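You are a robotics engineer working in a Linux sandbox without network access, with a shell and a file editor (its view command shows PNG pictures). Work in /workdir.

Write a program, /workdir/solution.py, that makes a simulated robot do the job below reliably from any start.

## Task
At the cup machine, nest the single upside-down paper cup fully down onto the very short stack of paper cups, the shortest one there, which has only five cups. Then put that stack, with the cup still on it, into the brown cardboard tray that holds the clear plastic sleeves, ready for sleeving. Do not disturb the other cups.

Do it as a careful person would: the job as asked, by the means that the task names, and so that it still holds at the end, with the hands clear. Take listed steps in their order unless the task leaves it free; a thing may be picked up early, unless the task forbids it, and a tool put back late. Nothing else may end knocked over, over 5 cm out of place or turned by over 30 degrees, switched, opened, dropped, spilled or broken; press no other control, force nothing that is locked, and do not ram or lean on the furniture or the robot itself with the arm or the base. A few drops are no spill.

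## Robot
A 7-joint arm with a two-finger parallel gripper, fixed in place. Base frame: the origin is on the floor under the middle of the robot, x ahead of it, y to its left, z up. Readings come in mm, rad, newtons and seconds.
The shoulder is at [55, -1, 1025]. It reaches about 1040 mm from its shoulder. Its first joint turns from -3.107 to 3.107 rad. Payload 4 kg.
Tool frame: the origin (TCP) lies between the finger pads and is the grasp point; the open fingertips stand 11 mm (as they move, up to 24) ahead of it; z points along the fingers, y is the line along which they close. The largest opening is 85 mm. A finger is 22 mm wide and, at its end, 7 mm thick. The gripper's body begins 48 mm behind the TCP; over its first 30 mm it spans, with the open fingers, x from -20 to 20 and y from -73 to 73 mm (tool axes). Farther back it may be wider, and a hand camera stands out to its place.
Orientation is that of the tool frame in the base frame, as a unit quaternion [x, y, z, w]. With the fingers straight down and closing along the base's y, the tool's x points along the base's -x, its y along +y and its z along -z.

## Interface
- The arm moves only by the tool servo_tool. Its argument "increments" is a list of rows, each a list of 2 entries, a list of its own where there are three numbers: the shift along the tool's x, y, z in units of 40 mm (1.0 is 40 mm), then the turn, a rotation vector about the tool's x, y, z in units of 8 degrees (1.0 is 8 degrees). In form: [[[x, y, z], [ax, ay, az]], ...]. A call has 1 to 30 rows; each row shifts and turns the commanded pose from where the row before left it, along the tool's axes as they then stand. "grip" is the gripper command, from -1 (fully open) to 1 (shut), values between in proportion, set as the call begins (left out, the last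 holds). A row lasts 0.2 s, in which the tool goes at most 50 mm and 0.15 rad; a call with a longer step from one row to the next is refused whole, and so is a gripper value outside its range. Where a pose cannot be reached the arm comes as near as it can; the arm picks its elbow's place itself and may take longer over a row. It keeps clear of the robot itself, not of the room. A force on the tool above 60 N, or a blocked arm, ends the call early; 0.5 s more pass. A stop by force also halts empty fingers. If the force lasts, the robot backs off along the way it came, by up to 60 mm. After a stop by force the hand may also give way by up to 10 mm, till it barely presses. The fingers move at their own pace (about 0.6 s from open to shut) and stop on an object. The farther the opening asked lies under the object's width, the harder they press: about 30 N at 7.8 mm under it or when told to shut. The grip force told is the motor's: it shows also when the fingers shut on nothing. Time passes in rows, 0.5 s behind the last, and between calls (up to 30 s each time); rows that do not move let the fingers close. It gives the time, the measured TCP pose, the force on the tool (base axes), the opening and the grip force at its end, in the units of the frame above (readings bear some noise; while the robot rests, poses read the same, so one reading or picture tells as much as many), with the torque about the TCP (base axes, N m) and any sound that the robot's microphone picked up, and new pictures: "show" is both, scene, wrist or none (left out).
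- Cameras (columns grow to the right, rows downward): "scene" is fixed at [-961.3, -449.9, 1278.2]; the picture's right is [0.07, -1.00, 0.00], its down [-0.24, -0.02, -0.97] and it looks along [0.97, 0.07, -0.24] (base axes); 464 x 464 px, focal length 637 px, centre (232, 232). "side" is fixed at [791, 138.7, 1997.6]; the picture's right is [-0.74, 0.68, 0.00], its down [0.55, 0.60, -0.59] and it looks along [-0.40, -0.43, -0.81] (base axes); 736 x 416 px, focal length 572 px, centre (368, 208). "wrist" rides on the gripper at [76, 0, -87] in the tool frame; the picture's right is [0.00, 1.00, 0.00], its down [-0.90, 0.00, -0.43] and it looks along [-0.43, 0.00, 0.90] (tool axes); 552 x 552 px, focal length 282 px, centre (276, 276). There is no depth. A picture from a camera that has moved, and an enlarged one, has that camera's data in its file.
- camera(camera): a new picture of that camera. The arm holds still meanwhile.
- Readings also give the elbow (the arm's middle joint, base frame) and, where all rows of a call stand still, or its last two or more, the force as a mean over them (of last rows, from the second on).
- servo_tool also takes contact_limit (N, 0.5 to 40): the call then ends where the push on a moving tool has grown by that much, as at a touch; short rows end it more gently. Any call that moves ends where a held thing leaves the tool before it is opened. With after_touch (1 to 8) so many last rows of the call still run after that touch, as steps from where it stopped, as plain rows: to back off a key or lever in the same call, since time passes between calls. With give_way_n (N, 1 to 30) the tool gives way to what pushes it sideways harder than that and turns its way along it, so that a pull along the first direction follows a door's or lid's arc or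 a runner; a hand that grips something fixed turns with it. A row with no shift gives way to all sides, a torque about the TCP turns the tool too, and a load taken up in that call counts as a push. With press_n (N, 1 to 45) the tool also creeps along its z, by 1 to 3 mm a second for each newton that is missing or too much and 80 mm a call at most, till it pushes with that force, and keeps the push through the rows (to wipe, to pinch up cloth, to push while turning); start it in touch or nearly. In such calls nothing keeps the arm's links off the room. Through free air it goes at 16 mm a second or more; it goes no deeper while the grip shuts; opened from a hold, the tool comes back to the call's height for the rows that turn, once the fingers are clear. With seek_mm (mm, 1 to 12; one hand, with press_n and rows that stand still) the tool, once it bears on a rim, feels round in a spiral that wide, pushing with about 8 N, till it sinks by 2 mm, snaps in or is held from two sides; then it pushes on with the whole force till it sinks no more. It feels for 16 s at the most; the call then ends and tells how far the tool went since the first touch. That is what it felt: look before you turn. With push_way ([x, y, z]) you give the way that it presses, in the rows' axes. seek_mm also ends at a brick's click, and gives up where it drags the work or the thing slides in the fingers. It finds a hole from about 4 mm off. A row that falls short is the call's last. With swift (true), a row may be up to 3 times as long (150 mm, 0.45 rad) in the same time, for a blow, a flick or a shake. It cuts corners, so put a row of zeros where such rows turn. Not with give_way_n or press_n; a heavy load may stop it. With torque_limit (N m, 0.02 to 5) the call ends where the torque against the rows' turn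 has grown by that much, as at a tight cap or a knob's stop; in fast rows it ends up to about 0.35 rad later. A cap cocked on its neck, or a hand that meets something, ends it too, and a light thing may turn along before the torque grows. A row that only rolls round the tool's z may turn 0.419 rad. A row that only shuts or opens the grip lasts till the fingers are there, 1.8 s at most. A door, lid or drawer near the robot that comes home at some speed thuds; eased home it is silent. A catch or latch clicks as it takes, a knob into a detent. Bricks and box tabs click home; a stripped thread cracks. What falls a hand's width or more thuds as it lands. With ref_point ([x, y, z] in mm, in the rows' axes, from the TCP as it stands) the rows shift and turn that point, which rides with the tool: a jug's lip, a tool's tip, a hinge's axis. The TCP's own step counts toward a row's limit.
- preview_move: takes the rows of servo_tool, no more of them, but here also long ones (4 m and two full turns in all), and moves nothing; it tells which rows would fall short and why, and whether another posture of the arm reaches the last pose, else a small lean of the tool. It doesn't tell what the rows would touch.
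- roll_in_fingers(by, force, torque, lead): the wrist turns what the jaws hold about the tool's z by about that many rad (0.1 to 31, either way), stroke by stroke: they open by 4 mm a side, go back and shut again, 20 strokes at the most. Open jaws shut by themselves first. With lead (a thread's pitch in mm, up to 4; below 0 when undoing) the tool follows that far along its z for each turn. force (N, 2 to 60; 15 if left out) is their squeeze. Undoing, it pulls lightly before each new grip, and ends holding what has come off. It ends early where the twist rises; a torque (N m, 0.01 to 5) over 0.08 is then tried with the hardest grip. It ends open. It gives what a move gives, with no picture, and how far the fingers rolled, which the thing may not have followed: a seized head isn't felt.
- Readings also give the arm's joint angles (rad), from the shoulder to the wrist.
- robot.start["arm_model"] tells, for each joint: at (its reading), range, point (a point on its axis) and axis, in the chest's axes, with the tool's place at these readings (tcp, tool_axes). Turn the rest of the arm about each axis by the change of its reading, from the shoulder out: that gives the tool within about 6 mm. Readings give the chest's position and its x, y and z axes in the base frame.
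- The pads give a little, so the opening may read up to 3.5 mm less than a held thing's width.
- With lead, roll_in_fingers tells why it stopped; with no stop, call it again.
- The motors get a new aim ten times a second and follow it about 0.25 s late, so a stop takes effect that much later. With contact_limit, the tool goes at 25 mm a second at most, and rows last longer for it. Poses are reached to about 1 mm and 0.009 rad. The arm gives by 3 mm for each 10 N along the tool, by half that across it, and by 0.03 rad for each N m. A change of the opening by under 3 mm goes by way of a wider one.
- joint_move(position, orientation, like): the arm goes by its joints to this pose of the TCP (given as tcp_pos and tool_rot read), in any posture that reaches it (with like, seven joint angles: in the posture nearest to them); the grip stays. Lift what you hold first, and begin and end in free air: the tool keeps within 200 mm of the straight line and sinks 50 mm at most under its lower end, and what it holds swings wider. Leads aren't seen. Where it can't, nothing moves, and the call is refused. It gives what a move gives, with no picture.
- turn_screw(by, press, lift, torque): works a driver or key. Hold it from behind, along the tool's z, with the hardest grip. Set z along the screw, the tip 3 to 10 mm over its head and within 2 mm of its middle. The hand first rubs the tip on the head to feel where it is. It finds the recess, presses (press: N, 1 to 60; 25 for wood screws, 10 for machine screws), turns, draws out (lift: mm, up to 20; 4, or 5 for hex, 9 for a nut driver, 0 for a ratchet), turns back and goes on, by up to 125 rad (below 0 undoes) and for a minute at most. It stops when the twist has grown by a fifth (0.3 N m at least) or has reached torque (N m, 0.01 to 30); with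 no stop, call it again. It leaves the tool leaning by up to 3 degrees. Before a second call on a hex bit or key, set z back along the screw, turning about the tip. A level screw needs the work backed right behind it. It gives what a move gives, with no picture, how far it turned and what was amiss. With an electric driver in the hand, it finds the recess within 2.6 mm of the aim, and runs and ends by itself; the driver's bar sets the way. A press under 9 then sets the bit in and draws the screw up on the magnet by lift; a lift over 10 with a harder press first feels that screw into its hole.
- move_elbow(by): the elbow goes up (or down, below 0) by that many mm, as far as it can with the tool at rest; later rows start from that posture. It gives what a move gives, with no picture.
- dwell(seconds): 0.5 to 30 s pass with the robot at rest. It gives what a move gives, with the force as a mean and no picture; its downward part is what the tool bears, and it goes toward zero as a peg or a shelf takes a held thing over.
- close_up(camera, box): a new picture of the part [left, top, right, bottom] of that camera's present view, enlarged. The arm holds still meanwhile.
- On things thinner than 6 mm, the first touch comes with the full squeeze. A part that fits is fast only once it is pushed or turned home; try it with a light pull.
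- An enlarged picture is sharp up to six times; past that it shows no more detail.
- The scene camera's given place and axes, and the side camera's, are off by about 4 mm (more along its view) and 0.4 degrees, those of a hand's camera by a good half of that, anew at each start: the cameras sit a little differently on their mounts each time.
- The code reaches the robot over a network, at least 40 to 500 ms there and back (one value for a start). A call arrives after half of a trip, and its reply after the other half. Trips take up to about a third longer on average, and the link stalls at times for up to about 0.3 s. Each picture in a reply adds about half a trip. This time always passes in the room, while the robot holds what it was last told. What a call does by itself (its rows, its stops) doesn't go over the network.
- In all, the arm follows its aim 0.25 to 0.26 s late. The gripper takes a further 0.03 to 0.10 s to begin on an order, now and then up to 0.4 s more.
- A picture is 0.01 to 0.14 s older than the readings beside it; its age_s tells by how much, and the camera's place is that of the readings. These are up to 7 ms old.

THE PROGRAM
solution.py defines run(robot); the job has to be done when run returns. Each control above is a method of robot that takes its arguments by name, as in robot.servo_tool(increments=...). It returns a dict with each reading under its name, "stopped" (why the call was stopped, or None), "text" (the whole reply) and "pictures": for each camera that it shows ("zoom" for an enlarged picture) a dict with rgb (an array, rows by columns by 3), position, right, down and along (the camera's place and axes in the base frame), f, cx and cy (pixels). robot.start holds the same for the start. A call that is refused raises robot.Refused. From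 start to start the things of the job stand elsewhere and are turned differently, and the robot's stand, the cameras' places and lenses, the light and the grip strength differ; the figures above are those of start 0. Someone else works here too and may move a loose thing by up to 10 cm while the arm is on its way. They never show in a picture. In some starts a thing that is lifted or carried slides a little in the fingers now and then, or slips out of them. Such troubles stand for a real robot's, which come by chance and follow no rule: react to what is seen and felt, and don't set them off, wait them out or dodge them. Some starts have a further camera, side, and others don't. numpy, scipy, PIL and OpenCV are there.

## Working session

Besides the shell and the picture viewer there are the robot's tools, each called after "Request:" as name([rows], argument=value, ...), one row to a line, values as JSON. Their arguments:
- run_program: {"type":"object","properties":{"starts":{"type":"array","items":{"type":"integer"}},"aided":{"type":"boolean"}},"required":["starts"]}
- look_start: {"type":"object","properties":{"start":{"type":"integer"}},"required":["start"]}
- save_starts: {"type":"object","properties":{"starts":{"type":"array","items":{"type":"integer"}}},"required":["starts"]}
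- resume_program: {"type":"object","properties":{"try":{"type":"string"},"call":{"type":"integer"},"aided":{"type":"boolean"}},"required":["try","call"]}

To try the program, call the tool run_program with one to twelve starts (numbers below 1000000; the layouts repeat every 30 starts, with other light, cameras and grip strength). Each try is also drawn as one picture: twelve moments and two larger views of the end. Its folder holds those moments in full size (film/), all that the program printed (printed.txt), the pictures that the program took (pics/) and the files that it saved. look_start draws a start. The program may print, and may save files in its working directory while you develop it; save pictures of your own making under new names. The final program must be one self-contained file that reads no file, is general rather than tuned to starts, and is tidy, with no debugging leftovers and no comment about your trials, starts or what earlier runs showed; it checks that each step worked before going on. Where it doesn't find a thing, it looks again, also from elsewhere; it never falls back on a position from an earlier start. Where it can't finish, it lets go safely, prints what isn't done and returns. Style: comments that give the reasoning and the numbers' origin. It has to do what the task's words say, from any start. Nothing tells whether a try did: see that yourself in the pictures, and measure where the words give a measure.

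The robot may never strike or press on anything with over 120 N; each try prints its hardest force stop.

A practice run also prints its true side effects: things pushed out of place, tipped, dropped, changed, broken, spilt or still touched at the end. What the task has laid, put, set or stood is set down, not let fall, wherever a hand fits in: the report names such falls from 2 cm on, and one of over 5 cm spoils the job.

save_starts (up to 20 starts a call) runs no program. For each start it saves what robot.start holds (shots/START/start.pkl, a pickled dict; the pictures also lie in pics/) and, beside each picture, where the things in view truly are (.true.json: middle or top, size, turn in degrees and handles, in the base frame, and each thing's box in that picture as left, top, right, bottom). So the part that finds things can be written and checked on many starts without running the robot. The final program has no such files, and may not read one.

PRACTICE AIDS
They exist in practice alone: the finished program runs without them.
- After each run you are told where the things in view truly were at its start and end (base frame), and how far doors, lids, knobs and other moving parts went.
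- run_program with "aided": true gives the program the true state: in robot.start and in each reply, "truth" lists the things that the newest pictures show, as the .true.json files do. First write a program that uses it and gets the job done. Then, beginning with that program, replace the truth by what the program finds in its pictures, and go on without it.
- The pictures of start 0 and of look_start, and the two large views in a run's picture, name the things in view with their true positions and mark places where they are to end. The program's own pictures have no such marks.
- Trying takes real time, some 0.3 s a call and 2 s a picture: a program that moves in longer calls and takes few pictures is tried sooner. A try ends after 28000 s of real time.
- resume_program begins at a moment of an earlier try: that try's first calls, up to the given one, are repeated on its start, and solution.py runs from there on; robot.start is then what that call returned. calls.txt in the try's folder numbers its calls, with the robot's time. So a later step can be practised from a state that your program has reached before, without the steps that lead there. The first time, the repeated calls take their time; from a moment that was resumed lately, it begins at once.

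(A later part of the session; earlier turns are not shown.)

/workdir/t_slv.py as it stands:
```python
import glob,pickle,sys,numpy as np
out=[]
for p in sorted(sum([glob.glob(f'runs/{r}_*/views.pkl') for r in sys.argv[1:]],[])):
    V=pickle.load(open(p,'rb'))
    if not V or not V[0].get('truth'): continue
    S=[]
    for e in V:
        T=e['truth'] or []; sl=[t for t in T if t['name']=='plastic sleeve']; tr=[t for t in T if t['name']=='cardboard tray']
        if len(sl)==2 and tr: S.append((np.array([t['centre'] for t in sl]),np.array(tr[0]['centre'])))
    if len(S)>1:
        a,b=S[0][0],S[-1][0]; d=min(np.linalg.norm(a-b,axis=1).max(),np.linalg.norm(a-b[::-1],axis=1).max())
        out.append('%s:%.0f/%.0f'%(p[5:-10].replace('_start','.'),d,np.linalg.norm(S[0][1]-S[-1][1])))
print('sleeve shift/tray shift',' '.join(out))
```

Request:
run_program(starts=[139,140,138,141,146,125], aided=true)

```text
start 139: the program ran to its end; ended at 319 s after 109 calls; force stops 0; side effects: none; picture: runs/037_start139/film.png
truly, at the start (base frame, mm): paper cup stack middle [460.0, 568.0, 970.0], turned -109.0 degrees; cardboard tray middle [683.0, 128.0, 784.0], turned -45.0 degrees
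truly, at the end (base frame, mm): paper cup stack middle [700.0, 132.0, 797.0], turned -100.0 degrees; cardboard tray middle [683.0, 128.0, 784.0], turned -45.0 degrees; top cup middle [158.0, 709.0, 947.0], turned 175.0 degrees; paper cup stack middle [158.0, 710.0, 895.0], turned 175.0 degrees; top cup middle [40.0, 752.0, 956.0], turned -16.0 degrees; paper cup stack middle [40.0, 752.0, 903.0], turned -16.0 degrees; top cup middle [-42.0, 658.0, 876.0], turned -70.0 degrees; top cup middle [-110.0, 576.0, 876.0], turned 156.0 degrees; top cup middle [385.0, 359.0, 872.0], turned 151.0 degrees; paper cup stack middle [158.0, 710.0, 809.0], turned 175.0 degrees; deck stop button middle [486.0, 598.0, 955.0], slid to -0.0 (shut 0.0, open 3.0); counted cup stack middle [-42.0, 658.0, 823.0], turned -70.0 degrees; deck start button middle [505.0, 580.0, 955.0], slid to -0.0 (shut 0.0, open 3.0); counted cup stack middle [-110.0, 576.0, 823.0], turned 156.0 degrees; top cup middle [-177.0, 502.0, 876.0], turned -45.0 degrees; paper cup stack middle [384.0, 361.0, 821.0], turned 151.0 degrees
truly, parts that move: deck start button slides from 0 (shut) to 3 (open) mm: -0 at the start, -0 to -0 on the way, -0 at the end; deck stop button slides from 0 (shut) to 3 (open) mm: -0 at the start, -0 to -0 on the way, -0 at the end; mould carousel turns from 0 (shut) to 360 (open) degrees: 0 at the start, 0 to 0 on the way, 0 at the end
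Setback: the cup has ridden up on the stack
Done: the cup is nested on the short stack, and the stack stands in the tray.

start 140: the program ran to its end; ended at 316 s after 111 calls; force stops 0; side effects: none; picture: runs/037_start140/film.png
truly, at the start (base frame, mm): paper cup stack middle [471.0, -417.0, 970.0], turned 117.0 degrees; cardboard tray middle [22.0, -648.0, 784.0], turned -135.0 degrees; top cup middle [253.0, -349.0, 872.0], turned 61.0 degrees; top cup middle [217.0, -389.0, 876.0], turned -105.0 degrees; top cup middle [230.0, -446.0, 880.0], turned -135.0 degrees; top cup middle [292.0, -524.0, 939.0], turned 15.0 degrees; top cup middle [339.0, -546.0, 977.0], turned -168.0 degrees; top cup middle [230.0, -507.0, 918.0], turned -80.0 degrees; paper cup stack middle [255.0, -349.0, 821.0], turned 61.0 degrees; top cup middle [273.0, -476.0, 880.0], turned 135.0 degrees; deck start button middle [474.0, -469.0, 955.0], slid to -0.0 (shut 0.0, open 3.0); deck stop button middle [492.0, -451.0, 955.0], slid to -0.0 (shut 0.0, open 3.0); paper cup stack middle [219.0, -388.0, 823.0], turned -105.0 degrees; paper cup stack middle [340.0, -546.0, 924.0], turned -168.0 degrees; top cup middle [344.0, -597.0, 993.0], turned 92.0 degrees; paper cup stack middle [292.0, -525.0, 886.0], turned 15.0 degrees
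truly, at the end (base frame, mm): paper cup stack middle [27.0, -666.0, 797.0], turned 126.0 degrees; cardboard tray middle [22.0, -648.0, 784.0], turned -135.0 degrees; top cup middle [603.0, -122.0, 947.0], turned 85.0 degrees; paper cup stack middle [603.0, -122.0, 895.0], turned 85.0 degrees; top cup middle [646.0, -5.0, 956.0], turned -106.0 degrees; paper cup stack middle [646.0, -4.0, 903.0], turned -106.0 degrees; top cup middle [552.0, 78.0, 876.0], turned -160.0 degrees; top cup middle [470.0, 145.0, 876.0], turned 66.0 degrees; top cup middle [253.0, -349.0, 872.0], turned 61.0 degrees; paper cup stack middle [604.0, -122.0, 809.0], turned 85.0 degrees; deck stop button middle [492.0, -451.0, 955.0], slid to -0.0 (shut 0.0, open 3.0); counted cup stack middle [552.0, 78.0, 823.0], turned -160.0 degrees; deck start button middle [474.0, -469.0, 955.0], slid to -0.0 (shut 0.0, open 3.0); counted cup stack middle [470.0, 145.0, 823.0], turned 66.0 degrees; top cup middle [396.0, 212.0, 876.0], turned -135.0 degrees; paper cup stack middle [255.0, -349.0, 821.0], turned 61.0 degrees
truly, parts that move: deck start button slides from 0 (shut) to 3 (open) mm: -0 at the start, -0 to -0 on the way, -0 at the end; deck stop button slides from 0 (shut) to 3 (open) mm: -0 at the start, -0 to -0 on the way, -0 at the end; mould carousel turns from 0 (shut) to 360 (open) degrees: 0 at the start, 0 to 0 on the way, 0 at the end
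Setback: the cup has ridden up on the stack
Done: the cup is nested on the short stack, and the stack stands in the tray.

start 138: the program ran to its end; ended at 223 s after 88 calls; force stops 0; side effects: none; picture: runs/037_start138/film.png
truly, at the start (base frame, mm): paper cup stack middle [669.0, 20.0, 970.0], turned 72.0 degrees; cardboard tray middle [524.0, -442.0, 784.0], turned -90.0 degrees; top cup middle [476.0, -68.0, 872.0], turned 106.0 degrees; top cup middle [563.0, 340.0, 947.0], turned 130.0 degrees; top cup middle [478.0, -122.0, 876.0], turned -60.0 degrees; paper cup stack middle [477.0, -66.0, 821.0], turned 106.0 degrees; paper cup stack middle [563.0, 340.0, 895.0], turned 130.0 degrees; top cup middle [510.0, 100.0, 775.0], turned -90.0 degrees; top cup middle [528.0, -153.0, 880.0], turned -90.0 degrees; paper cup stack middle [479.0, -120.0, 823.0], turned -60.0 degrees; deck stop button middle [717.0, 29.0, 955.0], slid to -0.0 (shut 0.0, open 3.0); deck start button middle [717.0, 3.0, 955.0], slid to -0.0 (shut 0.0, open 3.0); top cup middle [510.0, 453.0, 956.0], turned -61.0 degrees; top cup middle [579.0, -144.0, 880.0], turned 180.0 degrees; top cup middle [280.0, 435.0, 876.0], turned 111.0 degrees; top cup middle [385.0, 445.0, 876.0], turned -115.0 degrees
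truly, at the end (base frame, mm): paper cup stack middle [535.0, -452.0, 797.0], turned 80.0 degrees; cardboard tray middle [524.0, -442.0, 784.0], turned -90.0 degrees; top cup middle [563.0, 340.0, 947.0], turned 130.0 degrees; paper cup stack middle [563.0, 340.0, 895.0], turned 130.0 degrees; top cup middle [510.0, 453.0, 956.0], turned -61.0 degrees; paper cup stack middle [510.0, 453.0, 903.0], turned -61.0 degrees; top cup middle [385.0, 445.0, 876.0], turned -115.0 degrees; top cup middle [476.0, -68.0, 872.0], turned 106.0 degrees; deck stop button middle [717.0, 29.0, 955.0], slid to -0.0 (shut 0.0, open 3.0); deck start button middle [717.0, 3.0, 955.0], slid to -0.0 (shut 0.0, open 3.0); paper cup stack middle [563.0, 340.0, 809.0], turned 130.0 degrees; top cup middle [478.0, -122.0, 876.0], turned -60.0 degrees; counted cup stack middle [385.0, 445.0, 823.0], turned -115.0 degrees; paper cup stack middle [477.0, -66.0, 821.0], turned 106.0 degrees; counted cup stack middle [280.0, 435.0, 823.0], turned 111.0 degrees; paper cup stack middle [510.0, 454.0, 813.0], turned -61.0 degrees
truly, parts that move: deck stop button slides from 0 (shut) to 3 (open) mm: -0 at the start, -0 to -0 on the way, -0 at the end; deck start button slides from 0 (shut) to 3 (open) mm: -0 at the start, -0 to -0 on the way, -0 at the end; mould carousel turns from 0 (shut) to 360 (open) degrees: 0 at the start, 0 to 0 on the way, 0 at the end
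Done: the cup is nested on the short stack, and the stack stands in the tray.

start 141: the program ran to its end; ended at 199 s after 85 calls; force stops 0; side effects: none; picture: runs/037_start141/film.png
truly, at the start (base frame, mm): paper cup stack middle [481.0, -430.0, 970.0], turned -98.0 degrees; cardboard tray middle [58.0, -683.0, 784.0], turned -135.0 degrees; top cup middle [189.0, -505.0, 859.0], turned 134.0 degrees; top cup middle [171.0, -554.0, 859.0], turned 174.0 degrees; top cup middle [252.0, -424.0, 876.0], turned -105.0 degrees; main switch middle [-139.0, -781.0, 1310.0], turned to 90.0 degrees (shut 0.0, open 90.0)
truly, at the end (base frame, mm): paper cup stack middle [66.0, -703.0, 797.0], turned -86.0 degrees; cardboard tray middle [58.0, -683.0, 784.0], turned -135.0 degrees; top cup middle [639.0, -158.0, 947.0], turned 85.0 degrees; paper cup stack middle [639.0, -158.0, 895.0], turned 85.0 degrees; top cup middle [681.0, -40.0, 956.0], turned -106.0 degrees; paper cup stack middle [681.0, -40.0, 903.0], turned -106.0 degrees; top cup middle [587.0, 42.0, 876.0], turned -160.0 degrees; top cup middle [289.0, -385.0, 872.0], turned 61.0 degrees; deck stop button middle [527.0, -486.0, 955.0], slid to -0.0 (shut 0.0, open 3.0); deck start button middle [509.0, -505.0, 955.0], slid to -0.0 (shut 0.0, open 3.0); paper cup stack middle [639.0, -158.0, 809.0], turned 85.0 degrees; counted cup stack middle [587.0, 42.0, 823.0], turned -160.0 degrees; top cup middle [252.0, -424.0, 876.0], turned -105.0 degrees; paper cup stack middle [291.0, -384.0, 821.0], turned 61.0 degrees; paper cup stack middle [682.0, -39.0, 813.0], turned -106.0 degrees; top cup middle [431.0, 177.0, 876.0], turned -135.0 degrees
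truly, parts that move: main switch turns from 0 (shut) to 90 (open) degrees: 90 at the start, 90 to 90 on the way, 90 at the end; deck start button slides from 0 (shut) to 3 (open) mm: -0 at the start, -0 to -0 on the way, -0 at the end; deck stop button slides from 0 (shut) to 3 (open) mm: -0 at the start, -0 to -0 on the way, -0 at the end; heater switch turns from 0 (shut) to 60 (open) degrees: 0 at the start, 0 to 0 on the way, 0 at the end; green start button slides from 0 (shut) to 4 (open) mm: -0 at the start, -0 to -0 on the way, -0 at the end; red stop button slides from 0 (shut) to 4 (open) mm: -0 at the start, -0 to -0 on the way, -0 at the end; mould carousel turns from 0 (shut) to 360 (open) degrees: 0 at the start, 0 to 0 on the way, 0 at the end; speed dial turns from 0 (shut) to 180 (open) degrees: 90 at the start, 90 to 90 on the way, 90 at the end
Done: the cup is nested on the short stack, and the stack stands in the tray.

start 146: the program ran to its end; ended at 194 s after 85 calls; force stops 0; side effects: none; picture: runs/037_start146/film.png
truly, at the start (base frame, mm): paper cup stack middle [553.0, -377.0, 970.0], turned -40.0 degrees; cardboard tray middle [128.0, -612.0, 784.0], turned -135.0 degrees; top cup middle [259.0, -434.0, 859.0], turned 134.0 degrees; top cup middle [242.0, -483.0, 859.0], turned 174.0 degrees; top cup middle [336.0, -472.0, 918.0], turned -80.0 degrees; top cup middle [323.0, -353.0, 876.0], turned -105.0 degrees; top cup middle [306.0, -601.0, 968.0], turned 119.0 degrees; top cup middle [336.0, -410.0, 880.0], turned -135.0 degrees; cup shell stack middle [275.0, -711.0, 1180.0], turned -135.0 degrees; main switch middle [-68.0, -710.0, 1310.0], turned to 90.0 degrees (shut 0.0, open 90.0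); paper cup stack middle [259.0, -434.0, 815.0], turned 134.0 degrees; paper cup stack middle [241.0, -483.0, 815.0], turned 174.0 degrees; paper cup stack middle [336.0, -473.0, 865.0], turned -80.0 degrees; top cup middle [398.0, -488.0, 939.0], turned 15.0 degrees; paper cup stack middle [306.0, -601.0, 916.0], turned 119.0 degrees; top cup middle [359.0, -314.0, 872.0], turned 61.0 degrees
truly, at the end (base frame, mm): paper cup stack middle [130.0, -630.0, 797.0], turned -29.0 degrees; cardboard tray middle [128.0, -612.0, 784.0], turned -135.0 degrees; top cup middle [709.0, -87.0, 947.0], turned 85.0 degrees; paper cup stack middle [710.0, -87.0, 895.0], turned 85.0 degrees; top cup middle [752.0, 31.0, 956.0], turned -106.0 degrees; paper cup stack middle [752.0, 31.0, 903.0], turned -106.0 degrees; top cup middle [658.0, 113.0, 876.0], turned -160.0 degrees; top cup middle [359.0, -314.0, 872.0], turned 61.0 degrees; deck stop button middle [598.0, -416.0, 955.0], slid to -0.0 (shut 0.0, open 3.0); deck start button middle [580.0, -434.0, 955.0], slid to -0.0 (shut 0.0, open 3.0); paper cup stack middle [710.0, -87.0, 809.0], turned 85.0 degrees; top cup middle [323.0, -353.0, 876.0], turned -105.0 degrees; counted cup stack middle [658.0, 113.0, 823.0], turned -160.0 degrees; paper cup stack middle [361.0, -314.0, 821.0], turned 61.0 degrees; paper cup stack middle [753.0, 32.0, 813.0], turned -106.0 degrees
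truly, parts that move: main switch turns from 0 (shut) to 90 (open) degrees: 90 at the start, 90 to 90 on the way, 90 at the end; deck start button slides from 0 (shut) to 3 (open) mm: -0 at the start, -0 to -0 on the way, -0 at the end; deck stop button slides from 0 (shut) to 3 (open) mm: -0 at the start, -0 to -0 on the way, -0 at the end; heater switch turns from 0 (shut) to 60 (open) degrees: 0 at the start, 0 to 0 on the way, 0 at the end; speed dial turns from 0 (shut) to 180 (open) degrees: 90 at the start, 90 to 90 on the way, 90 at the end; mould carousel turns from 0 (shut) to 360 (open) degrees: 0 at the start, 0 to 0 on the way, 0 at the end
Done: the cup is nested on the short stack, and the stack stands in the tray.

start 125: the program ran to its end; ended at 196 s after 85 calls; force stops 0; side effects: none; picture: runs/037_start125/film.png
truly, at the start (base frame, mm): paper cup stack middle [668.0, 70.0, 970.0], turned 72.0 degrees; cardboard tray middle [524.0, -392.0, 784.0], turned -90.0 degrees; top cup middle [478.0, -72.0, 876.0], turned -60.0 degrees; top cup middle [571.0, -146.0, 918.0], turned -35.0 degrees; top cup middle [491.0, -174.0, 859.0], turned 179.0 degrees; top cup middle [528.0, -103.0, 880.0], turned -90.0 degrees; top cup middle [476.0, -18.0, 872.0], turned 106.0 degrees; top cup middle [512.0, -221.0, 859.0], turned -141.0 degrees; top cup middle [627.0, -114.0, 939.0], turned 60.0 degrees; top cup middle [642.0, -259.0, 968.0], turned 164.0 degrees; paper cup stack middle [572.0, -147.0, 865.0], turned -35.0 degrees; top cup middle [579.0, -94.0, 880.0], turned 180.0 degrees; paper cup stack middle [479.0, -70.0, 823.0], turned -60.0 degrees; paper cup stack middle [490.0, -174.0, 815.0], turned 179.0 degrees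; top cup middle [676.0, -96.0, 977.0], turned -123.0 degrees; paper cup stack middle [529.0, -102.0, 825.0], turned -90.0 degrees
truly, at the end (base frame, mm): paper cup stack middle [534.0, -401.0, 797.0], turned 79.0 degrees; cardboard tray middle [523.0, -392.0, 784.0], turned -90.0 degrees; top cup middle [563.0, 390.0, 947.0], turned 130.0 degrees; paper cup stack middle [563.0, 390.0, 895.0], turned 130.0 degrees; top cup middle [510.0, 503.0, 956.0], turned -61.0 degrees; paper cup stack middle [510.0, 503.0, 903.0], turned -61.0 degrees; top cup middle [385.0, 495.0, 876.0], turned -115.0 degrees; top cup middle [476.0, -18.0, 872.0], turned 106.0 degrees; deck stop button middle [717.0, 79.0, 955.0], slid to -0.0 (shut 0.0, open 3.0); deck start button middle [717.0, 53.0, 955.0], slid to -0.0 (shut 0.0, open 3.0); paper cup stack middle [563.0, 390.0, 809.0], turned 130.0 degrees; top cup middle [280.0, 485.0, 876.0], turned 111.0 degrees; top cup middle [478.0, -72.0, 876.0], turned -60.0 degrees; counted cup stack middle [385.0, 495.0, 823.0], turned -115.0 degrees; paper cup stack middle [477.0, -16.0, 821.0], turned 106.0 degrees; counted cup stack middle [280.0, 485.0, 823.0], turned 111.0 degrees
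truly, parts that move: deck start button slides from 0 (shut) to 3 (open) mm: -0 at the start, -0 to -0 on the way, -0 at the end; deck stop button slides from 0 (shut) to 3 (open) mm: -0 at the start, -0 to -0 on the way, -0 at the end; red stop button slides from 0 (shut) to 4 (open) mm: -0 at the start, -0 to -0 on the way, -0 at the end; mould carousel turns from 0 (shut) to 360 (open) degrees: 0 at the start, 0 to 0 on the way, 0 at the end
Done: the cup is nested on the short stack, and the stack stands in the tray.
```

```bash
cd /workdir && ls && cp main.py main_v037.py && cp main.py solution.py && wc -l solution.py && python t_slv.py 037; grep RISE runs/037*/log.txt
```

```text
__pycache__
aided1.py
clear.py
dev.py
dump.py
dump2.py
dv.py
ed.py
ex.py
exp.py
inj.py
lib0.py
lib1.py
logs.py
main.py
main_v019.py
main_v022.py
main_v023.py
main_v029.py
main_v030.py
main_v034_fingertip_press.py
main_v036.py
mk.sh
pics
qs.py
rp.py
runs
shots
solution.py
st.sh
start0
t1.py
t_dims.py
t_end.py
t_f.py
t_f2.py
t_f3.py
t_fal.py
t_g.py
t_guard.py
t_h.py
t_h2.py
t_h3.py
t_h4.py
t_mc.py
t_mc2.py
t_mg.py
t_nest.py
t_room.py
t_sl.py
t_slv.py
t_tops.py
t_tv.py
t_v.py
tools.py
vis.py
1112 solution.py
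sleeve shift/tray shift 037.125:1/1 037.138:1/1 037.139:5/0 037.140:2/0 037.141:3/1 037.146:1/1
runs/037_start125/log.txt:RISE -9.7 excess 9.4 [0.5, -1.1, -0.1]
runs/037_start138/log.txt:RISE 0.1 excess -0.6 [-0.3, -0.5, 0.6]
runs/037_start139/log.txt:RISE 1.7 excess 1.4 [-0.3, 0.0, 0.5]
runs/037_start140/log.txt:RISE 0.3 excess 0.6 [-0.3, 0.6, -0.1]
runs/037_start141/log.txt:RISE -7.4 excess 1.9 [0.5, 0.1, 0.9]
runs/037_start146/log.txt:RISE -0.7 excess 0.2 [1.0, -0.7, 0.2]
```

```bash
cd /workdir && cat main.py
```

```text
"""Nest the single paper cup onto the shortest stack, then stand that stack in the cardboard tray.

The hand camera first finds the machine by its yellow guard.  From then on everything is in the
machine's frame, in mm and degrees: the origin lies on the floor under the front right corner of
the deck, x runs into the machine, y to the left and z up.  Only the machine's fixed shape and the
shapes of a cup and of the tray are known beforehand (all measured in hand-camera pictures); where
the cups and the tray are is looked up, and looked up again just before the hand closes in.
"""
import contextlib
import itertools
from typing import NamedTuple

import cv2
import numpy as np
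from scipy import ndimage, signal
from scipy.spatial.transform import Rotation

UP = np.array([0.0, 0.0, 1.0])
COMPASS = np.arange(0, 360, 10)


class Setback(Exception):
    """A step did not work out; the job goes on from a fresh look at the machine."""


# ---------------------------------------------------------------------------------------- geometry

def unit(v):
    return v / np.maximum(np.linalg.norm(v, axis=-1, keepdims=True), 1e-9)


def grid(*axes):
    """Every combination of the given values, one per row."""
    return np.stack(np.meshgrid(*axes, indexing="ij"), -1).reshape(-1, len(axes)).astype(float)


def span(reach, step):
    return np.arange(-(reach // step), reach // step + 1) * step


def heading(degrees):
    angle = np.radians(degrees)
    return np.stack([np.cos(angle), np.sin(angle), 0 * angle], -1)


def bearing(v):
    return np.degrees(np.arctan2(v[1], v[0]))


def leaning(lean, toward):
    """The direction that leans from the vertical by lean, toward a compass direction."""
    return np.sin(np.radians(lean)) * heading(toward) + np.cos(np.radians(lean)) * UP


def turn_z(degrees):
    return Rotation.from_euler("z", degrees, degrees=True).as_matrix()


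def placed(points, places):
    """The points of a shape, once for each of the places (x, y, turn about z)."""
    c, s = np.cos(np.radians(places[:, 2:3])), np.sin(np.radians(places[:, 2:3]))
    x, y, z = np.transpose(points)
    return np.stack([places[:, :1] + c * x - s * y, places[:, 1:2] + s * x + c * y, 0 * c + z], -1)


def scores(score, tries):
    return np.concatenate([score(part) for part in np.array_split(tries, len(tries) // 4000 + 1)])


def best_of(score, tries, count=1):
    return tries[np.argsort(-scores(score, tries))[:count]]


def climb(score, starts, steps, grids=3):
    """Walk uphill from the starts on ever finer grids, of which only the best third goes on to the
    next; gives the highest summit and its score."""
    offsets = grid(*((0, -step, step) if step else [0] for step in steps))
    for level in range(grids):
        for _ in range(10):
            tries = starts[:, None] + offsets / 2 ** level
            way = scores(score, np.vstack(tries)).reshape(len(tries), -1).argmax(1)
            starts = np.unique(tries[np.arange(len(tries)), way], axis=0)
            if not way.any():
                break
        starts = best_of(score, starts, len(starts) // 3 + 1)
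    return starts[0], score(starts)[0]


def tool_axes(az, tilt):
    """The tool's axes as columns.  The fingers close level, across the compass direction az, and
    lean toward az by tilt; the camera sits on the side away from az."""
    lean = Rotation.from_euler("y", -tilt, degrees=True).as_matrix()
    return turn_z(az) @ lean @ np.diag([-1.0, 1.0, -1.0])


class Pose(NamedTuple):
    at: np.ndarray
    az: float
    tilt: float

    @property
    def axes(self):
        return tool_axes(self.az, self.tilt)

    def shifted(self, by):
        return self._replace(at=self.at + by)

    def backed(self, mm):
        return self.shifted(-mm * self.axes[:, 2])


# ------------------------------------------------------------------------------------ what is where

LEDGE, DECK, SLEEVES = 750.0, 935.0, 761.0      # heights of the surfaces that cups stand on
CUP, STACK, NESTED = 50.0, 70.8, 75.0           # heights of one cup, of the stack, of both nested
RIM_RADIUS, BASE_RADIUS = 25.2, 18.9            # a cup's open end and its closed end
WALL_TAPER = 0.102                              # radius gained per mm from the closed end
DISC_RADIUS, DISC_DEPTH = 17.4, 3.8             # the white disc sunk into the closed end
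TRAY_TOP = 815.0
LYING, MOUTH_UP = 97.0, 180.0                   # leans after a fall; the taper adds 7 degrees


# Obstacles are upright prisms: (x, y, turn, half length, half width, rounding, top).
def block(x0, x1, y0, y1, top):
    return (x0 + x1) / 2, (y0 + y1) / 2, 0, (x1 - x0) / 2, (y1 - y0) / 2, 0, top


def bar(a, b, radius, top):
    run = np.subtract(b, a)[:2]
    return a[0] + run[0] / 2, a[1] + run[1] / 2, bearing(run), np.hypot(*run) / 2, 0, radius, top


MACHINE = [
    block(-169, 400, -512, 900, LEDGE),
    block(0, 400, 0, 900, DECK),
    block(21, 108, 135, 280, 1040),             # yellow guard
    block(21, 105, 119, 315, 938),              # its foot plate
    block(53, 400, 173, 258, 1400),             # the lever that rises out of it
    block(83, 105, 36, 94, 959),                # start and stop buttons
    bar((23, 23), (54, 40), 7, 975),            # lifting eye, at its widest
    bar((30, 27), (47, 37), 7, 991),            # lifting eye, its crown
    block(190, 400, -270, 173, 1100),           # rails at the back
    block(30, 400, -520, -300, 1400),           # feeder behind the tray
    block(-177, 400, -900, -512, 1500),         # cabinet on the right
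    block(-169, 0, 360, 900, 1000),             # the ledge beyond the survey counts as full of stacks
]

# Between the lifting eye and the guard, at the deck's front, both fingers fit beside the stack.
DECK_FRONT = np.array([26.0, 85.0, DECK])


def foot_height(lean, height):
    """How far above the surface the middle of the open end is when cups rest with this lean."""
    across, along = abs(np.sin(np.radians(lean))), np.cos(np.radians(lean))
    return max(RIM_RADIUS * across, BASE_RADIUS * across - height * along)


class Cups(NamedTuple):
    """A cup or a stack: the middle of its open end, its length, and how its closed end leans."""
    foot: np.ndarray
    height: float
    lean: float = 0.0
    toward: float = 0.0

    @property
    def obstacle(self):
        end = self.foot + self.height * leaning(self.lean, self.toward)
        return bar(self.foot, end, RIM_RADIUS, max(self.foot[2], end[2]) + RIM_RADIUS * (abs(self.lean) == LYING))

    def apart(self, other):
        return np.linalg.norm((self.foot - other.foot)[:2])

    def grasps(self, hold):
        """The tool poses that take them in this hold: any az, unless they lie on their side."""
        if self.lean == LYING:
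            return [hold.pose(self.foot, self.toward + 180, LYING), hold.pose(self.foot, self.toward, -LYING)]
        return [hold.pose(self.foot, az, self.lean) for az in COMPASS]


class Hold(NamedTuple):
    """How cups sit in the hand: their foot in the tool's frame, the tool's tilt at which they are
    upright, their length, and their width between the pads."""
    foot: np.ndarray
    tilt: float
    height: float
    width: float

    @property
    def axis(self):
        return tool_axes(0, self.tilt).T @ UP

    @property
    def top(self):
        return self.foot + self.height * self.axis

    def pose(self, foot, az, lean=0):
        """The tool pose that puts the cups on foot, upright or leaning away from az."""
        tilt = (self.tilt + lean + 180) % 360 - 180
        return Pose(foot - tool_axes(az, tilt) @ self.foot, az, tilt)


def hold_at(tilt, up, ahead, height, width):
    """The hold with the TCP `up` above the foot and the cups' axis `ahead` of it toward az."""
    return Hold(tool_axes(0, tilt).T @ (ahead, 0, -up), tilt, height, width)


# The pads reach 21 mm past the TCP and are 22 mm wide.  The cup is held by its upper two thirds,
# so that the fingers stay above the buttons and beside the eye when it goes onto the stack.
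CUP_HOLDS = [hold_at(20, 38, 0, CUP, 45.5), hold_at(-40, 38, -5, CUP, 45.5)]
# Only the lowest 20 mm of the nested stack are the stack's own rims.  From the front at 45 degrees
# the pads reach down to 5 mm above the foot, which leaves room for the stack to slide in them; from
# above, the palm meets the top cup when they are 10 mm above it, so that is the second choice.  Where
# neither has room, the top cup is held as before: pushed home, it carries the stack.
STACK_HOLDS = [hold_at(-45, 28, -7, NESTED, 50), hold_at(20, 33, 0, NESTED, 50),
               hold_at(20, 63, 0, NESTED, 45.5), hold_at(-40, 63, -5, NESTED, 45.5)]
HOVER = 60.0                                    # above its seat, the cup clears the stack by 14 mm
OPEN = 60.0                                     # 5 mm of play on each side of the rims
FINGERTIPS = grid((-11, 11), [0], [23.5])       # their edges in the tool's frame, 30 mm open


def fallen_holds(cups):
    """The holds for fallen cups, best first.  Tilts up to 76 degrees let the hand stand them up; the
    others serve to lay them where it can.  Mouth up, a hold near the rim keeps the fingers off the ledge."""
    up, tilts = (28, (52, 60, 68, 76, 86, 97, 110, 130)) if cups.lean == LYING else (18, (140, 125, 110))
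    return [hold_at(side * tilt, up, side * 7, cups.height, 47.5) for tilt in tilts for side in (-1, 1)]


def filled(x, y, z, step):
    return grid(*(np.linspace(a, b, int(np.ceil((b - a) / step)) + 1) for a, b in (x, y, z)))


def hand_points(opening):
    """Points that fill the hand, in the tool's frame, from its data and from pictures of it."""
    half = opening / 2
    finger = np.vstack([filled((-11, 11), (half, half + 7), (-17, 21), 8),
                        filled((-13.5, 13.5), (half, half + 14), (-27, -4), 9),
                        filled((-19, 19), (half - 5, half + 32), (-44, -24), 10)])
    return np.vstack([finger, finger * (1, -1, 1),
                      filled((-20, 20), (-70, 70), (-100, -48), 18),        # palm and linkage
                      filled((-55, 40), (-20, 20), (-125, -85), 20),        # connector box
                      filled((65, 100), (-14, 14), (-122, -87), 18),        # camera
                      filled((-38, 38), (-38, 38), (-300, -100), 38)])      # wrist


def load_points(hold):
    """The hand's points together with those of the cups that it holds."""
    around = RIM_RADIUS * heading(np.arange(0, 360, 30)) @ tool_axes(0, hold.tilt)
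    rings = [hold.foot + up * hold.axis + around for up in (0, hold.height / 2, hold.height)]
    return np.vstack([hand_points(hold.width), *rings])


def gaps(points, poses, obstacles):
    """For each obstacle, how near the points come to it in any of the poses."""
    x, y, turn, half_length, half_width, rounding, top = np.transpose(obstacles)
    nearest = np.full(len(obstacles), np.inf)
    for pose in poses:
        p = points @ pose.axes.T + pose.at
        local = ((p[:, :1] - x) + 1j * (p[:, 1:2] - y)) * np.exp(-1j * np.radians(turn))
        flat = np.hypot(np.maximum(abs(local.real) - half_length, 0),
                        np.maximum(abs(local.imag) - half_width, 0)) - rounding
        distance = np.hypot(np.maximum(flat, 0), np.maximum(p[:, 2:] - top, 0))
        nearest = np.minimum(nearest, distance.min(0))
    return nearest


# ------------------------------------------------------------------------------------------- seeing

class View:
    """A hand-camera picture with its camera, in the arm's working frame."""

    def __init__(self, picture, arm):
        self.rgb = np.asarray(picture["rgb"], np.float32)
        self.tcp, self.tool = arm.measured()
        self.eye = (np.array(picture["position"]) - arm.origin) @ arm.rot + self.tool @ arm.eye_shift
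        self.axes = np.array([picture[name] for name in ("right", "down", "along")]) @ arm.rot
        self.f = picture["f"]
        self.centre = np.array([picture["cx"], picture["cy"]]) - 0.5
        # The weakest channel tells white paper from yellow and brown; its logarithm makes
        # contrasts independent of the light.
        self.white = np.log(self.rgb.min(2) + 20)
        self.warm = np.maximum(self.rgb[..., 0] - self.rgb[..., 2], 0)

    def project(self, points):
        p = (points - self.eye) @ self.axes.T
        return self.centre + self.f * p[..., :2] / np.maximum(p[..., 2:], 1e-3)

    def on_plane(self, pixel, z):
        ray = np.append((pixel - self.centre) / self.f, 1) @ self.axes
        return self.eye + ray * (z - self.eye[2]) / ray[2]


def blurred(image, sigma):
    return cv2.GaussianBlur(image, (0, 0), sigma)


def read(image, pixels):
    return ndimage.map_coordinates(image, [pixels[..., 1], pixels[..., 0]], order=1)


def step_score(view, image, edges, gap):
    """A function that tells, for places (x, y, turn) of a shape, by how much the image rises across
    the shape's edges.  An edge is (start, end, the way to its high side); gap is in mm."""
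    points = np.vstack([np.linspace(a, b, 12) for a, b, _ in edges])
    across = np.repeat([(*way, 0) for _, _, way in edges], 12, 0) * gap
    image = blurred(image, 0.35 * gap)

    def score(places, shift=0):
        high, low = (read(image, view.project(placed(points + side, places) - shift))
                     for side in (across, -across))
        return (high - low).mean(1)
    return score


# The guard's outline about the middle of its U-shaped top; the high side is the yellow one.
GUARD_MIDDLE = np.array([45.0, 207.0, 0.0])
GUARD_EDGES = [
    ((-10.5, -55, 1040), (-10.5, 0, 1040), (-1, 0)),        # back of the front wall
    ((-10.5, 2, 1040), (-10.5, 57, 1040), (-1, 0)),
    ((-24, -67, DECK), (-24, 68, DECK), (1, 0)),            # its foot
    ((-9, 72.5, 1040), (55, 72.5, 1040), (0, -1)),          # left wall
    ((-5, 61.5, 1040), (55, 61.5, 1040), (0, 1)),
    ((-21, -72, 1040), (15, -72, 1040), (0, 1)),            # right wall
    ((-7, -58.5, 1040), (7, -58.5, 1040), (0, -1)),
]
GUARD_FITS = 0.52       # the guard in full view scores 0.6 to 0.8, a sunlit carton up to 0.45


def yellow_patches(view):
    """For each large patch of the guard's colour: its middle pixel, and the picture's yellowness
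    scaled so that this patch reads about 1."""
    hue, saturation, value = cv2.split(cv2.cvtColor(blurred(view.rgb, 0.8), cv2.COLOR_RGB2HSV))
    paint = (hue > 26) & (hue < 54) & (saturation > 0.55) & (value > 50)    # the paint's hue is 36
    count, labels, stats, middles = cv2.connectedComponentsWithStats(paint.astype(np.uint8))
    for i in range(1, count):
        if stats[i, cv2.CC_STAT_AREA] > 800:
            yield middles[i], np.minimum(view.warm / np.percentile(view.warm[labels == i], 60), 1)


def find_guard(view):
    """The best place (x, y, turn) for the guard, its score, and the yellowness it was found in."""
    best = None, 0, None
    for middle, yellow in yellow_patches(view):
        score = step_score(view, yellow, GUARD_EDGES, 5)
        x, y, _ = view.on_plane(middle, 1000)
< truncated lines 345-811 >
...   return DECK if point[0] > 0 and point[1] > 0 else SLEEVES if self.in_tray(point) else LEDGE

    def rested(self, cups):
        """The cups at the height that their surface gives them, which is surer than a picture's."""
        z = self.floor_under(cups.foot) + foot_height(cups.lean, cups.height)
        return cups._replace(foot=np.append(cups.foot[:2], z))

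    def fallen(self, views, height, standing=None):
        """Search the ledge, the tray and the free part of the deck for cups that have fallen over.  From
        above, standing cups can pass for fallen ones: the stacks' places are ruled out, and against a
        single cup that seems to stand, the better outline decides."""
        spots = np.vstack([grid(range(-166, 0, 6), range(-490, 340, 6)), grid(range(3, 190, 6), range(3, 120, 6))])
        for x, y, *_ in self.others:
            spots = spots[np.hypot(*(spots - (x, y)).T) > 2 * RIM_RADIUS]
        found, value = fit_fallen(views, np.array([(*spot, self.floor_under((*spot, 0))) for spot in spots]), height)
        needed = max(FALLEN_FITS, fit_near(views, standing, 6)[1] if standing else 0)
        if value < needed or (self.stack and found.apart(self.stack) < 2 * BASE_RADIUS):
            return standing
        return self.rested(found)

    def survey(self, shift):
        """Find the tray and all cups afresh.  The single cup and the short stack are told from the
        other stacks, which are 130 mm high or more, by their height above what they stand on."""
        self.arm.grip(85)
        self.travel(LEDGE_VIEWS[0].shifted(shift))
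        views = []
        for pose in LEDGE_VIEWS:
            if not self.arm.swing(pose.shifted(shift)):
                self.travel(pose.shifted(shift))
            views.append(self.arm.look())
        self.tray, value = find_tray(views[2], np.append(views[2].eye[:2] + (80, 0), 0), 150, 28)
        if value < 0.3:
            self.tray = None
            raise Setback("the tray is not to be seen")
        self.cup = self.stack = None
        self.others = []
        for top in find_tops(views):
            foot = np.append(top[:2], self.floor_under(top))
            height = top[2] - foot[2]
            if abs(height - CUP) < 10 and not self.cup:
                self.cup = Cups(foot, CUP)
            elif abs(height - STACK) < 11 and not self.stack:
                self.stack = Cups(foot, NESTED if self.nested else STACK)
            elif height > CUP + 10:
                self.others.append(bar(top, top, RIM_RADIUS + 3, top[2] + 5))    # they lean a little
        if self.handled and not self.stack:
            self.cup, self.stack = None, self.fallen(views, NESTED)
        elif self.handled and not self.nested:
            self.cup = self.fallen(views, CUP, self.cup)
        if not self.stack:
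            raise Setback("the short stack is not to be seen")
        if self.nested and (self.cup or self.stack.lean):
            self.nested, self.stack = False, self.stack._replace(height=STACK)

    def look_again(self, view, cups):
        """Where the cups are in this view; someone may have moved them by up to 100 mm.  Half-hidden
        cups fit less well, which will do if nothing in that range fits better than their old place."""
        found, value = fit_near([view], cups, 12)
        if value < FITS:
            found, value = fit_near([view], cups, 110)
        if value < (CHANCE_FITS if found.apart(cups) < 8 else FITS):
            raise Setback("the cups are no longer where they were")
        return self.rested(found)

    def check_hand(self):
        if self.hold and not self.arm.holding:
            raise Setback("the cups slipped out of the fingers")

    def check_hold(self, view):
        self.check_hand()
        self.hold = find_hold(view, self.hold) or self.hold

    # Handling

    def pick(self, name, holds):
        """Close the fingers on self.cup or self.stack, with the first of the holds that has room."""
        self.arm.grip(OPEN)
        for _ in range(4):
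            cups = getattr(self, name)
            for hold in holds:
                pose = self.grasp_pose(cups, hold)
                if pose:
                    break
            else:
                raise Setback(f"no room for the fingers at the {name}")
            self.travel(pose.backed(70))
            seen = self.look_again(self.arm.look(), cups)
            setattr(self, name, seen)
            if seen.apart(cups) < 6:
                break
        else:
            raise Setback(f"the {name} does not stay in place")
        pose = hold.pose(seen.foot, pose.az + seen.toward - cups.toward, pose.tilt - hold.tilt)
        self.handled = True
        self.arm.settle(pose.backed(45))
        self.arm.settle(pose, contact_limit=5)
        # The squeeze is about 4 N for each mm under the width, but grippers differ: a weak one is
        # sent on to its limit, which it reaches 8 mm under.
        self.arm.grip(hold.width - 5.5)
        if self.arm.holding and self.arm.reply["gripper_force"] < 20:
            self.arm.grip(hold.width - 9)
        if not self.arm.holding or abs(self.arm.reply["opening"] - hold.width) > 3.5:
            raise Setback(f"the fingers missed the {name}")
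        self.hold = hold
        setattr(self, name, None)

    def lower(self, foot, az, force, lean=0, step=5):
        """Lower the held cups toward foot until they touch; gives how far above it they came to rest.
        They may have slid down in the fingers on the way, which a new picture shows."""
        touched = self.arm.move(self.hold.pose(foot - 20 * UP, az, lean), step=step, contact_limit=force)
        before, view = self.hold, self.arm.look()
        self.check_hold(view)
        if not touched:
            raise Setback("nothing was felt under the cups")
        return min((view.tcp + view.tool @ hold.foot)[2] for hold in (before, self.hold)) - foot[2]

    def release(self):
        self.hold = None
        self.arm.grip(OPEN)
        self.arm.go(self.arm.pose.backed(70), step=20)

    def nest(self):
        arm = self.arm
        self.pick("cup", [hold for hold in CUP_HOLDS if self.nest_pose(hold)])
        arm.go(arm.pose.shifted(60 * UP))
        for _ in range(4):
            # From beside the stack, one picture shows both it and the held cup, so what is left of
            # the camera's error drops out of the step from one to the other.
            seated = self.nest_pose(self.hold)
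            beside = seated and self.clearest(
                [seated.shifted(HOVER * UP + side * seated.axes[:, 1]) for side in (55, -55)], self.obstacles())
            if not beside:
                raise Setback("no room for the hand at the stack")
            self.travel(beside)
            view = arm.look()
            self.check_hold(view)
            before, self.stack = self.stack, self.look_again(view, self.stack)
            if self.stack.apart(before) > 10:
                continue
            seat = self.stack.foot + (NESTED - CUP) * UP
            arm.go(self.hold.pose(seat + HOVER * UP, seated.az), step=20)
            self.check_hold(arm.look())
            arm.settle(self.hold.pose(seat + HOVER * UP, seated.az))
            excess = self.lower(seat, seated.az, 6)
            if 2.5 < excess < 10:               # more than the pictures' error: push once more, harder
                excess = self.lower(seat, seated.az, 10)
            if excess < 6:
                break
            arm.go(self.hold.pose(seat + HOVER * UP, seated.az), step=10)
        else:
            raise Setback("the cup does not go fully down on the stack")
        self.stack, self.nested = self.stack._replace(height=NESTED), True
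        self.draw_forward()
        self.release()

    def draw_forward(self):
        """With the fingers still on its top cup, slide the stack to where it can be gripped low."""
        stack = self.stack
        if stack.foot[2] != DECK or stack.foot[0] > 70:
            return
        start = self.arm.pose.shifted(1.5 * UP)         # takes the pressure off the deck
        self.arm.go(start, start.shifted(DECK_FRONT - stack.foot), step=5)
        self.stack = stack._replace(foot=DECK_FRONT)

    def feel_for_cup(self):
        """No single cup is in sight, so it may be on the stack.  It adds only 4 mm, too little for the
        pictures; the fingertips, set on the edge of the closed end, press it home and feel the height."""
        arm = self.arm
        arm.grip(30)
        over = self.stack.foot + (NESTED + 35) * UP
        pose = self.clearest([Pose(over, az, tilt) for az in COMPASS for tilt in (0, 20)], self.obstacles(self.stack),
                             lambda pose: [pose.shifted(-20 * UP), pose.shifted(40 * UP)])
        if not pose:
            raise Setback("no room for the hand at the stack")
        self.travel(pose.shifted(40 * UP))
        before, self.stack = self.stack, self.look_again(arm.look(), self.stack)
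        if self.stack.apart(before) > 10:
            raise Setback("the stack is no longer where it was")
        pose = pose.shifted(self.stack.foot - before.foot)
        arm.settle(pose, contact_limit=6)
        arm.move(pose.shifted(-25 * UP), step=3, contact_limit=6)
        at, axes = arm.measured()
        height = (at + FINGERTIPS @ axes.T - self.stack.foot)[:, 2].min()
        arm.go(pose.shifted(40 * UP))
        if not (STACK + NESTED) / 2 < height < NESTED + 3:
            raise Setback("the single cup is neither in sight nor down on the stack")
        self.stack, self.nested = self.stack._replace(height=NESTED), True

    def deliver(self):
        arm = self.arm
        self.pick("stack", STACK_HOLDS)
        picked = self.hold
        arm.go(arm.pose.shifted(12 * UP), step=10)
        arm.go(arm.pose.backed(50))
        spot = np.append(self.tray[:2], SLEEVES) + 10 * heading(self.tray[2])
        pose = self.clearest([self.hold.pose(spot, az) for az in COMPASS], self.obstacles(),
                             lambda pose: [pose, pose.backed(70), pose.shifted(150 * UP)])
        if not pose:
            raise Setback("no room for the hand in the tray")
        self.travel(pose.shifted(150 * UP))
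        view = arm.look()
        self.check_hold(view)
        # The hand hides most of the tray here: enough shows to confirm its place, not to search for it.
        if find_tray(view, self.tray, 6, 0)[1] < 0.12:
            raise Setback("the tray is no longer where it was")
        arm.settle(self.hold.pose(np.append(spot[:2], TRAY_TOP + 15), pose.az))
        # Under a push of a few newtons the loose sleeves crumple and can tip the stack, so it touches
        # down slowly.  For the same reason a cup that has ridden up is pressed home on the ledge, not here.
        arm.go(self.hold.pose(spot + 25 * UP, pose.az), step=5, contact_limit=3)
        if self.lower(spot, pose.az, 2, step=1.6) > 15:
            raise Setback("the stack met something above the sleeves")
        if (self.hold.top - picked.top) @ picked.axis > 7:      # twice the pictures' error
            self.nested = False
            raise Setback("the cup has ridden up on the stack")
        self.stack = Cups(spot, NESTED)
        self.release()

    def set_aside(self):
        """Put the held cups on the free part of the ledge: upright if the hold allows it, or else on
        their side along the ledge, where the hand has room to take them anew and stand them up."""
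        self.arm.go(self.arm.pose.shifted(20 * UP))
        for lean, azs in ((0, COMPASS), (LYING, (90, 270)), (-LYING, (90, 270))):
            feet = grid([-90], (120, 170, 220), [LEDGE + foot_height(lean, self.hold.height)])
            pose = self.clearest([self.hold.pose(foot, az, lean) for foot in feet for az in azs], self.obstacles(),
                                 lambda pose: [pose, pose.backed(70), pose.shifted(30 * UP)])
            if pose:
                break
        else:
            raise Setback("no room on the ledge")
        cups = Cups(pose.at + pose.axes @ self.hold.foot, self.hold.height, lean, pose.az + 180)
        self.travel(pose.shifted(30 * UP))
        self.check_hold(self.arm.look())
        if self.lower(cups.foot, pose.az, 3, lean) > 12:
            raise Setback("the hand met something above the ledge")
        self.others.append(cups.obstacle)       # until the next survey has found them

    def put_right(self, name):
        """Turn the fallen cup or stack toward upright; from mouth up, that takes two goes."""
        self.pick(name, fallen_holds(getattr(self, name)))
        self.set_aside()
        self.release()

    def free_hand(self):
        """After a setback: put down what is held, open the fingers and draw them back."""
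        arm = self.arm
        arm.move(arm.pose)                      # a slip may be reported only by the next call
        if self.hold and arm.holding:
            try:
                self.set_aside()
            except Setback:
                if arm.holding:
                    arm.move(arm.pose.shifted((LEDGE - arm.pose.at[2]) * UP), contact_limit=3)
        if self.hold and not arm.holding:
            self.nested = False                 # a fall may have parted the cup from the stack
        self.hold = None
        arm.grip(max(OPEN, arm.asked))
        if arm.pose.at[2] < HIGH - 70:
            arm.move(arm.pose.backed(70), contact_limit=10)

    def advance(self):
        """Do what the survey shows is left to do."""
        if self.stack.lean:
            self.put_right("stack")
        elif self.cup and self.cup.lean:
            self.put_right("cup")
        else:
            if self.cup:
                self.nest()
            elif not self.nested:
                self.feel_for_cup()
            if not self.in_tray(self.stack.foot):
                self.deliver()

    def work(self):
        """Every round begins with a survey, so the last one confirms that the job is done."""
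        setbacks = []
        for attempt in range(12):
            shift = attempt % 3 * np.array([-20.0, 15.0, 0.0])      # each round looks from elsewhere
            try:
                if not self.machine_found:
                    self.find_machine(shift)
                self.survey(shift)
                if self.nested and self.in_tray(self.stack.foot):
                    return
                self.advance()
            except Setback as why:
                print("Setback:", why)
                self.free_hand()
                setbacks.append(str(why))
                if setbacks.count(str(why)) > 3:
                    raise
        raise Setback("too many setbacks")


def run(robot):
    job = Job(robot)
    try:
        job.work()
        print("Done: the cup is nested on the short stack, and the stack stands in the tray.")
    except Setback as why:
        left = "" if job.nested else "the cup is not known to be nested, and "
        print(f"Not done: {left}the stack is not known to stand in the tray ({why}).")
```

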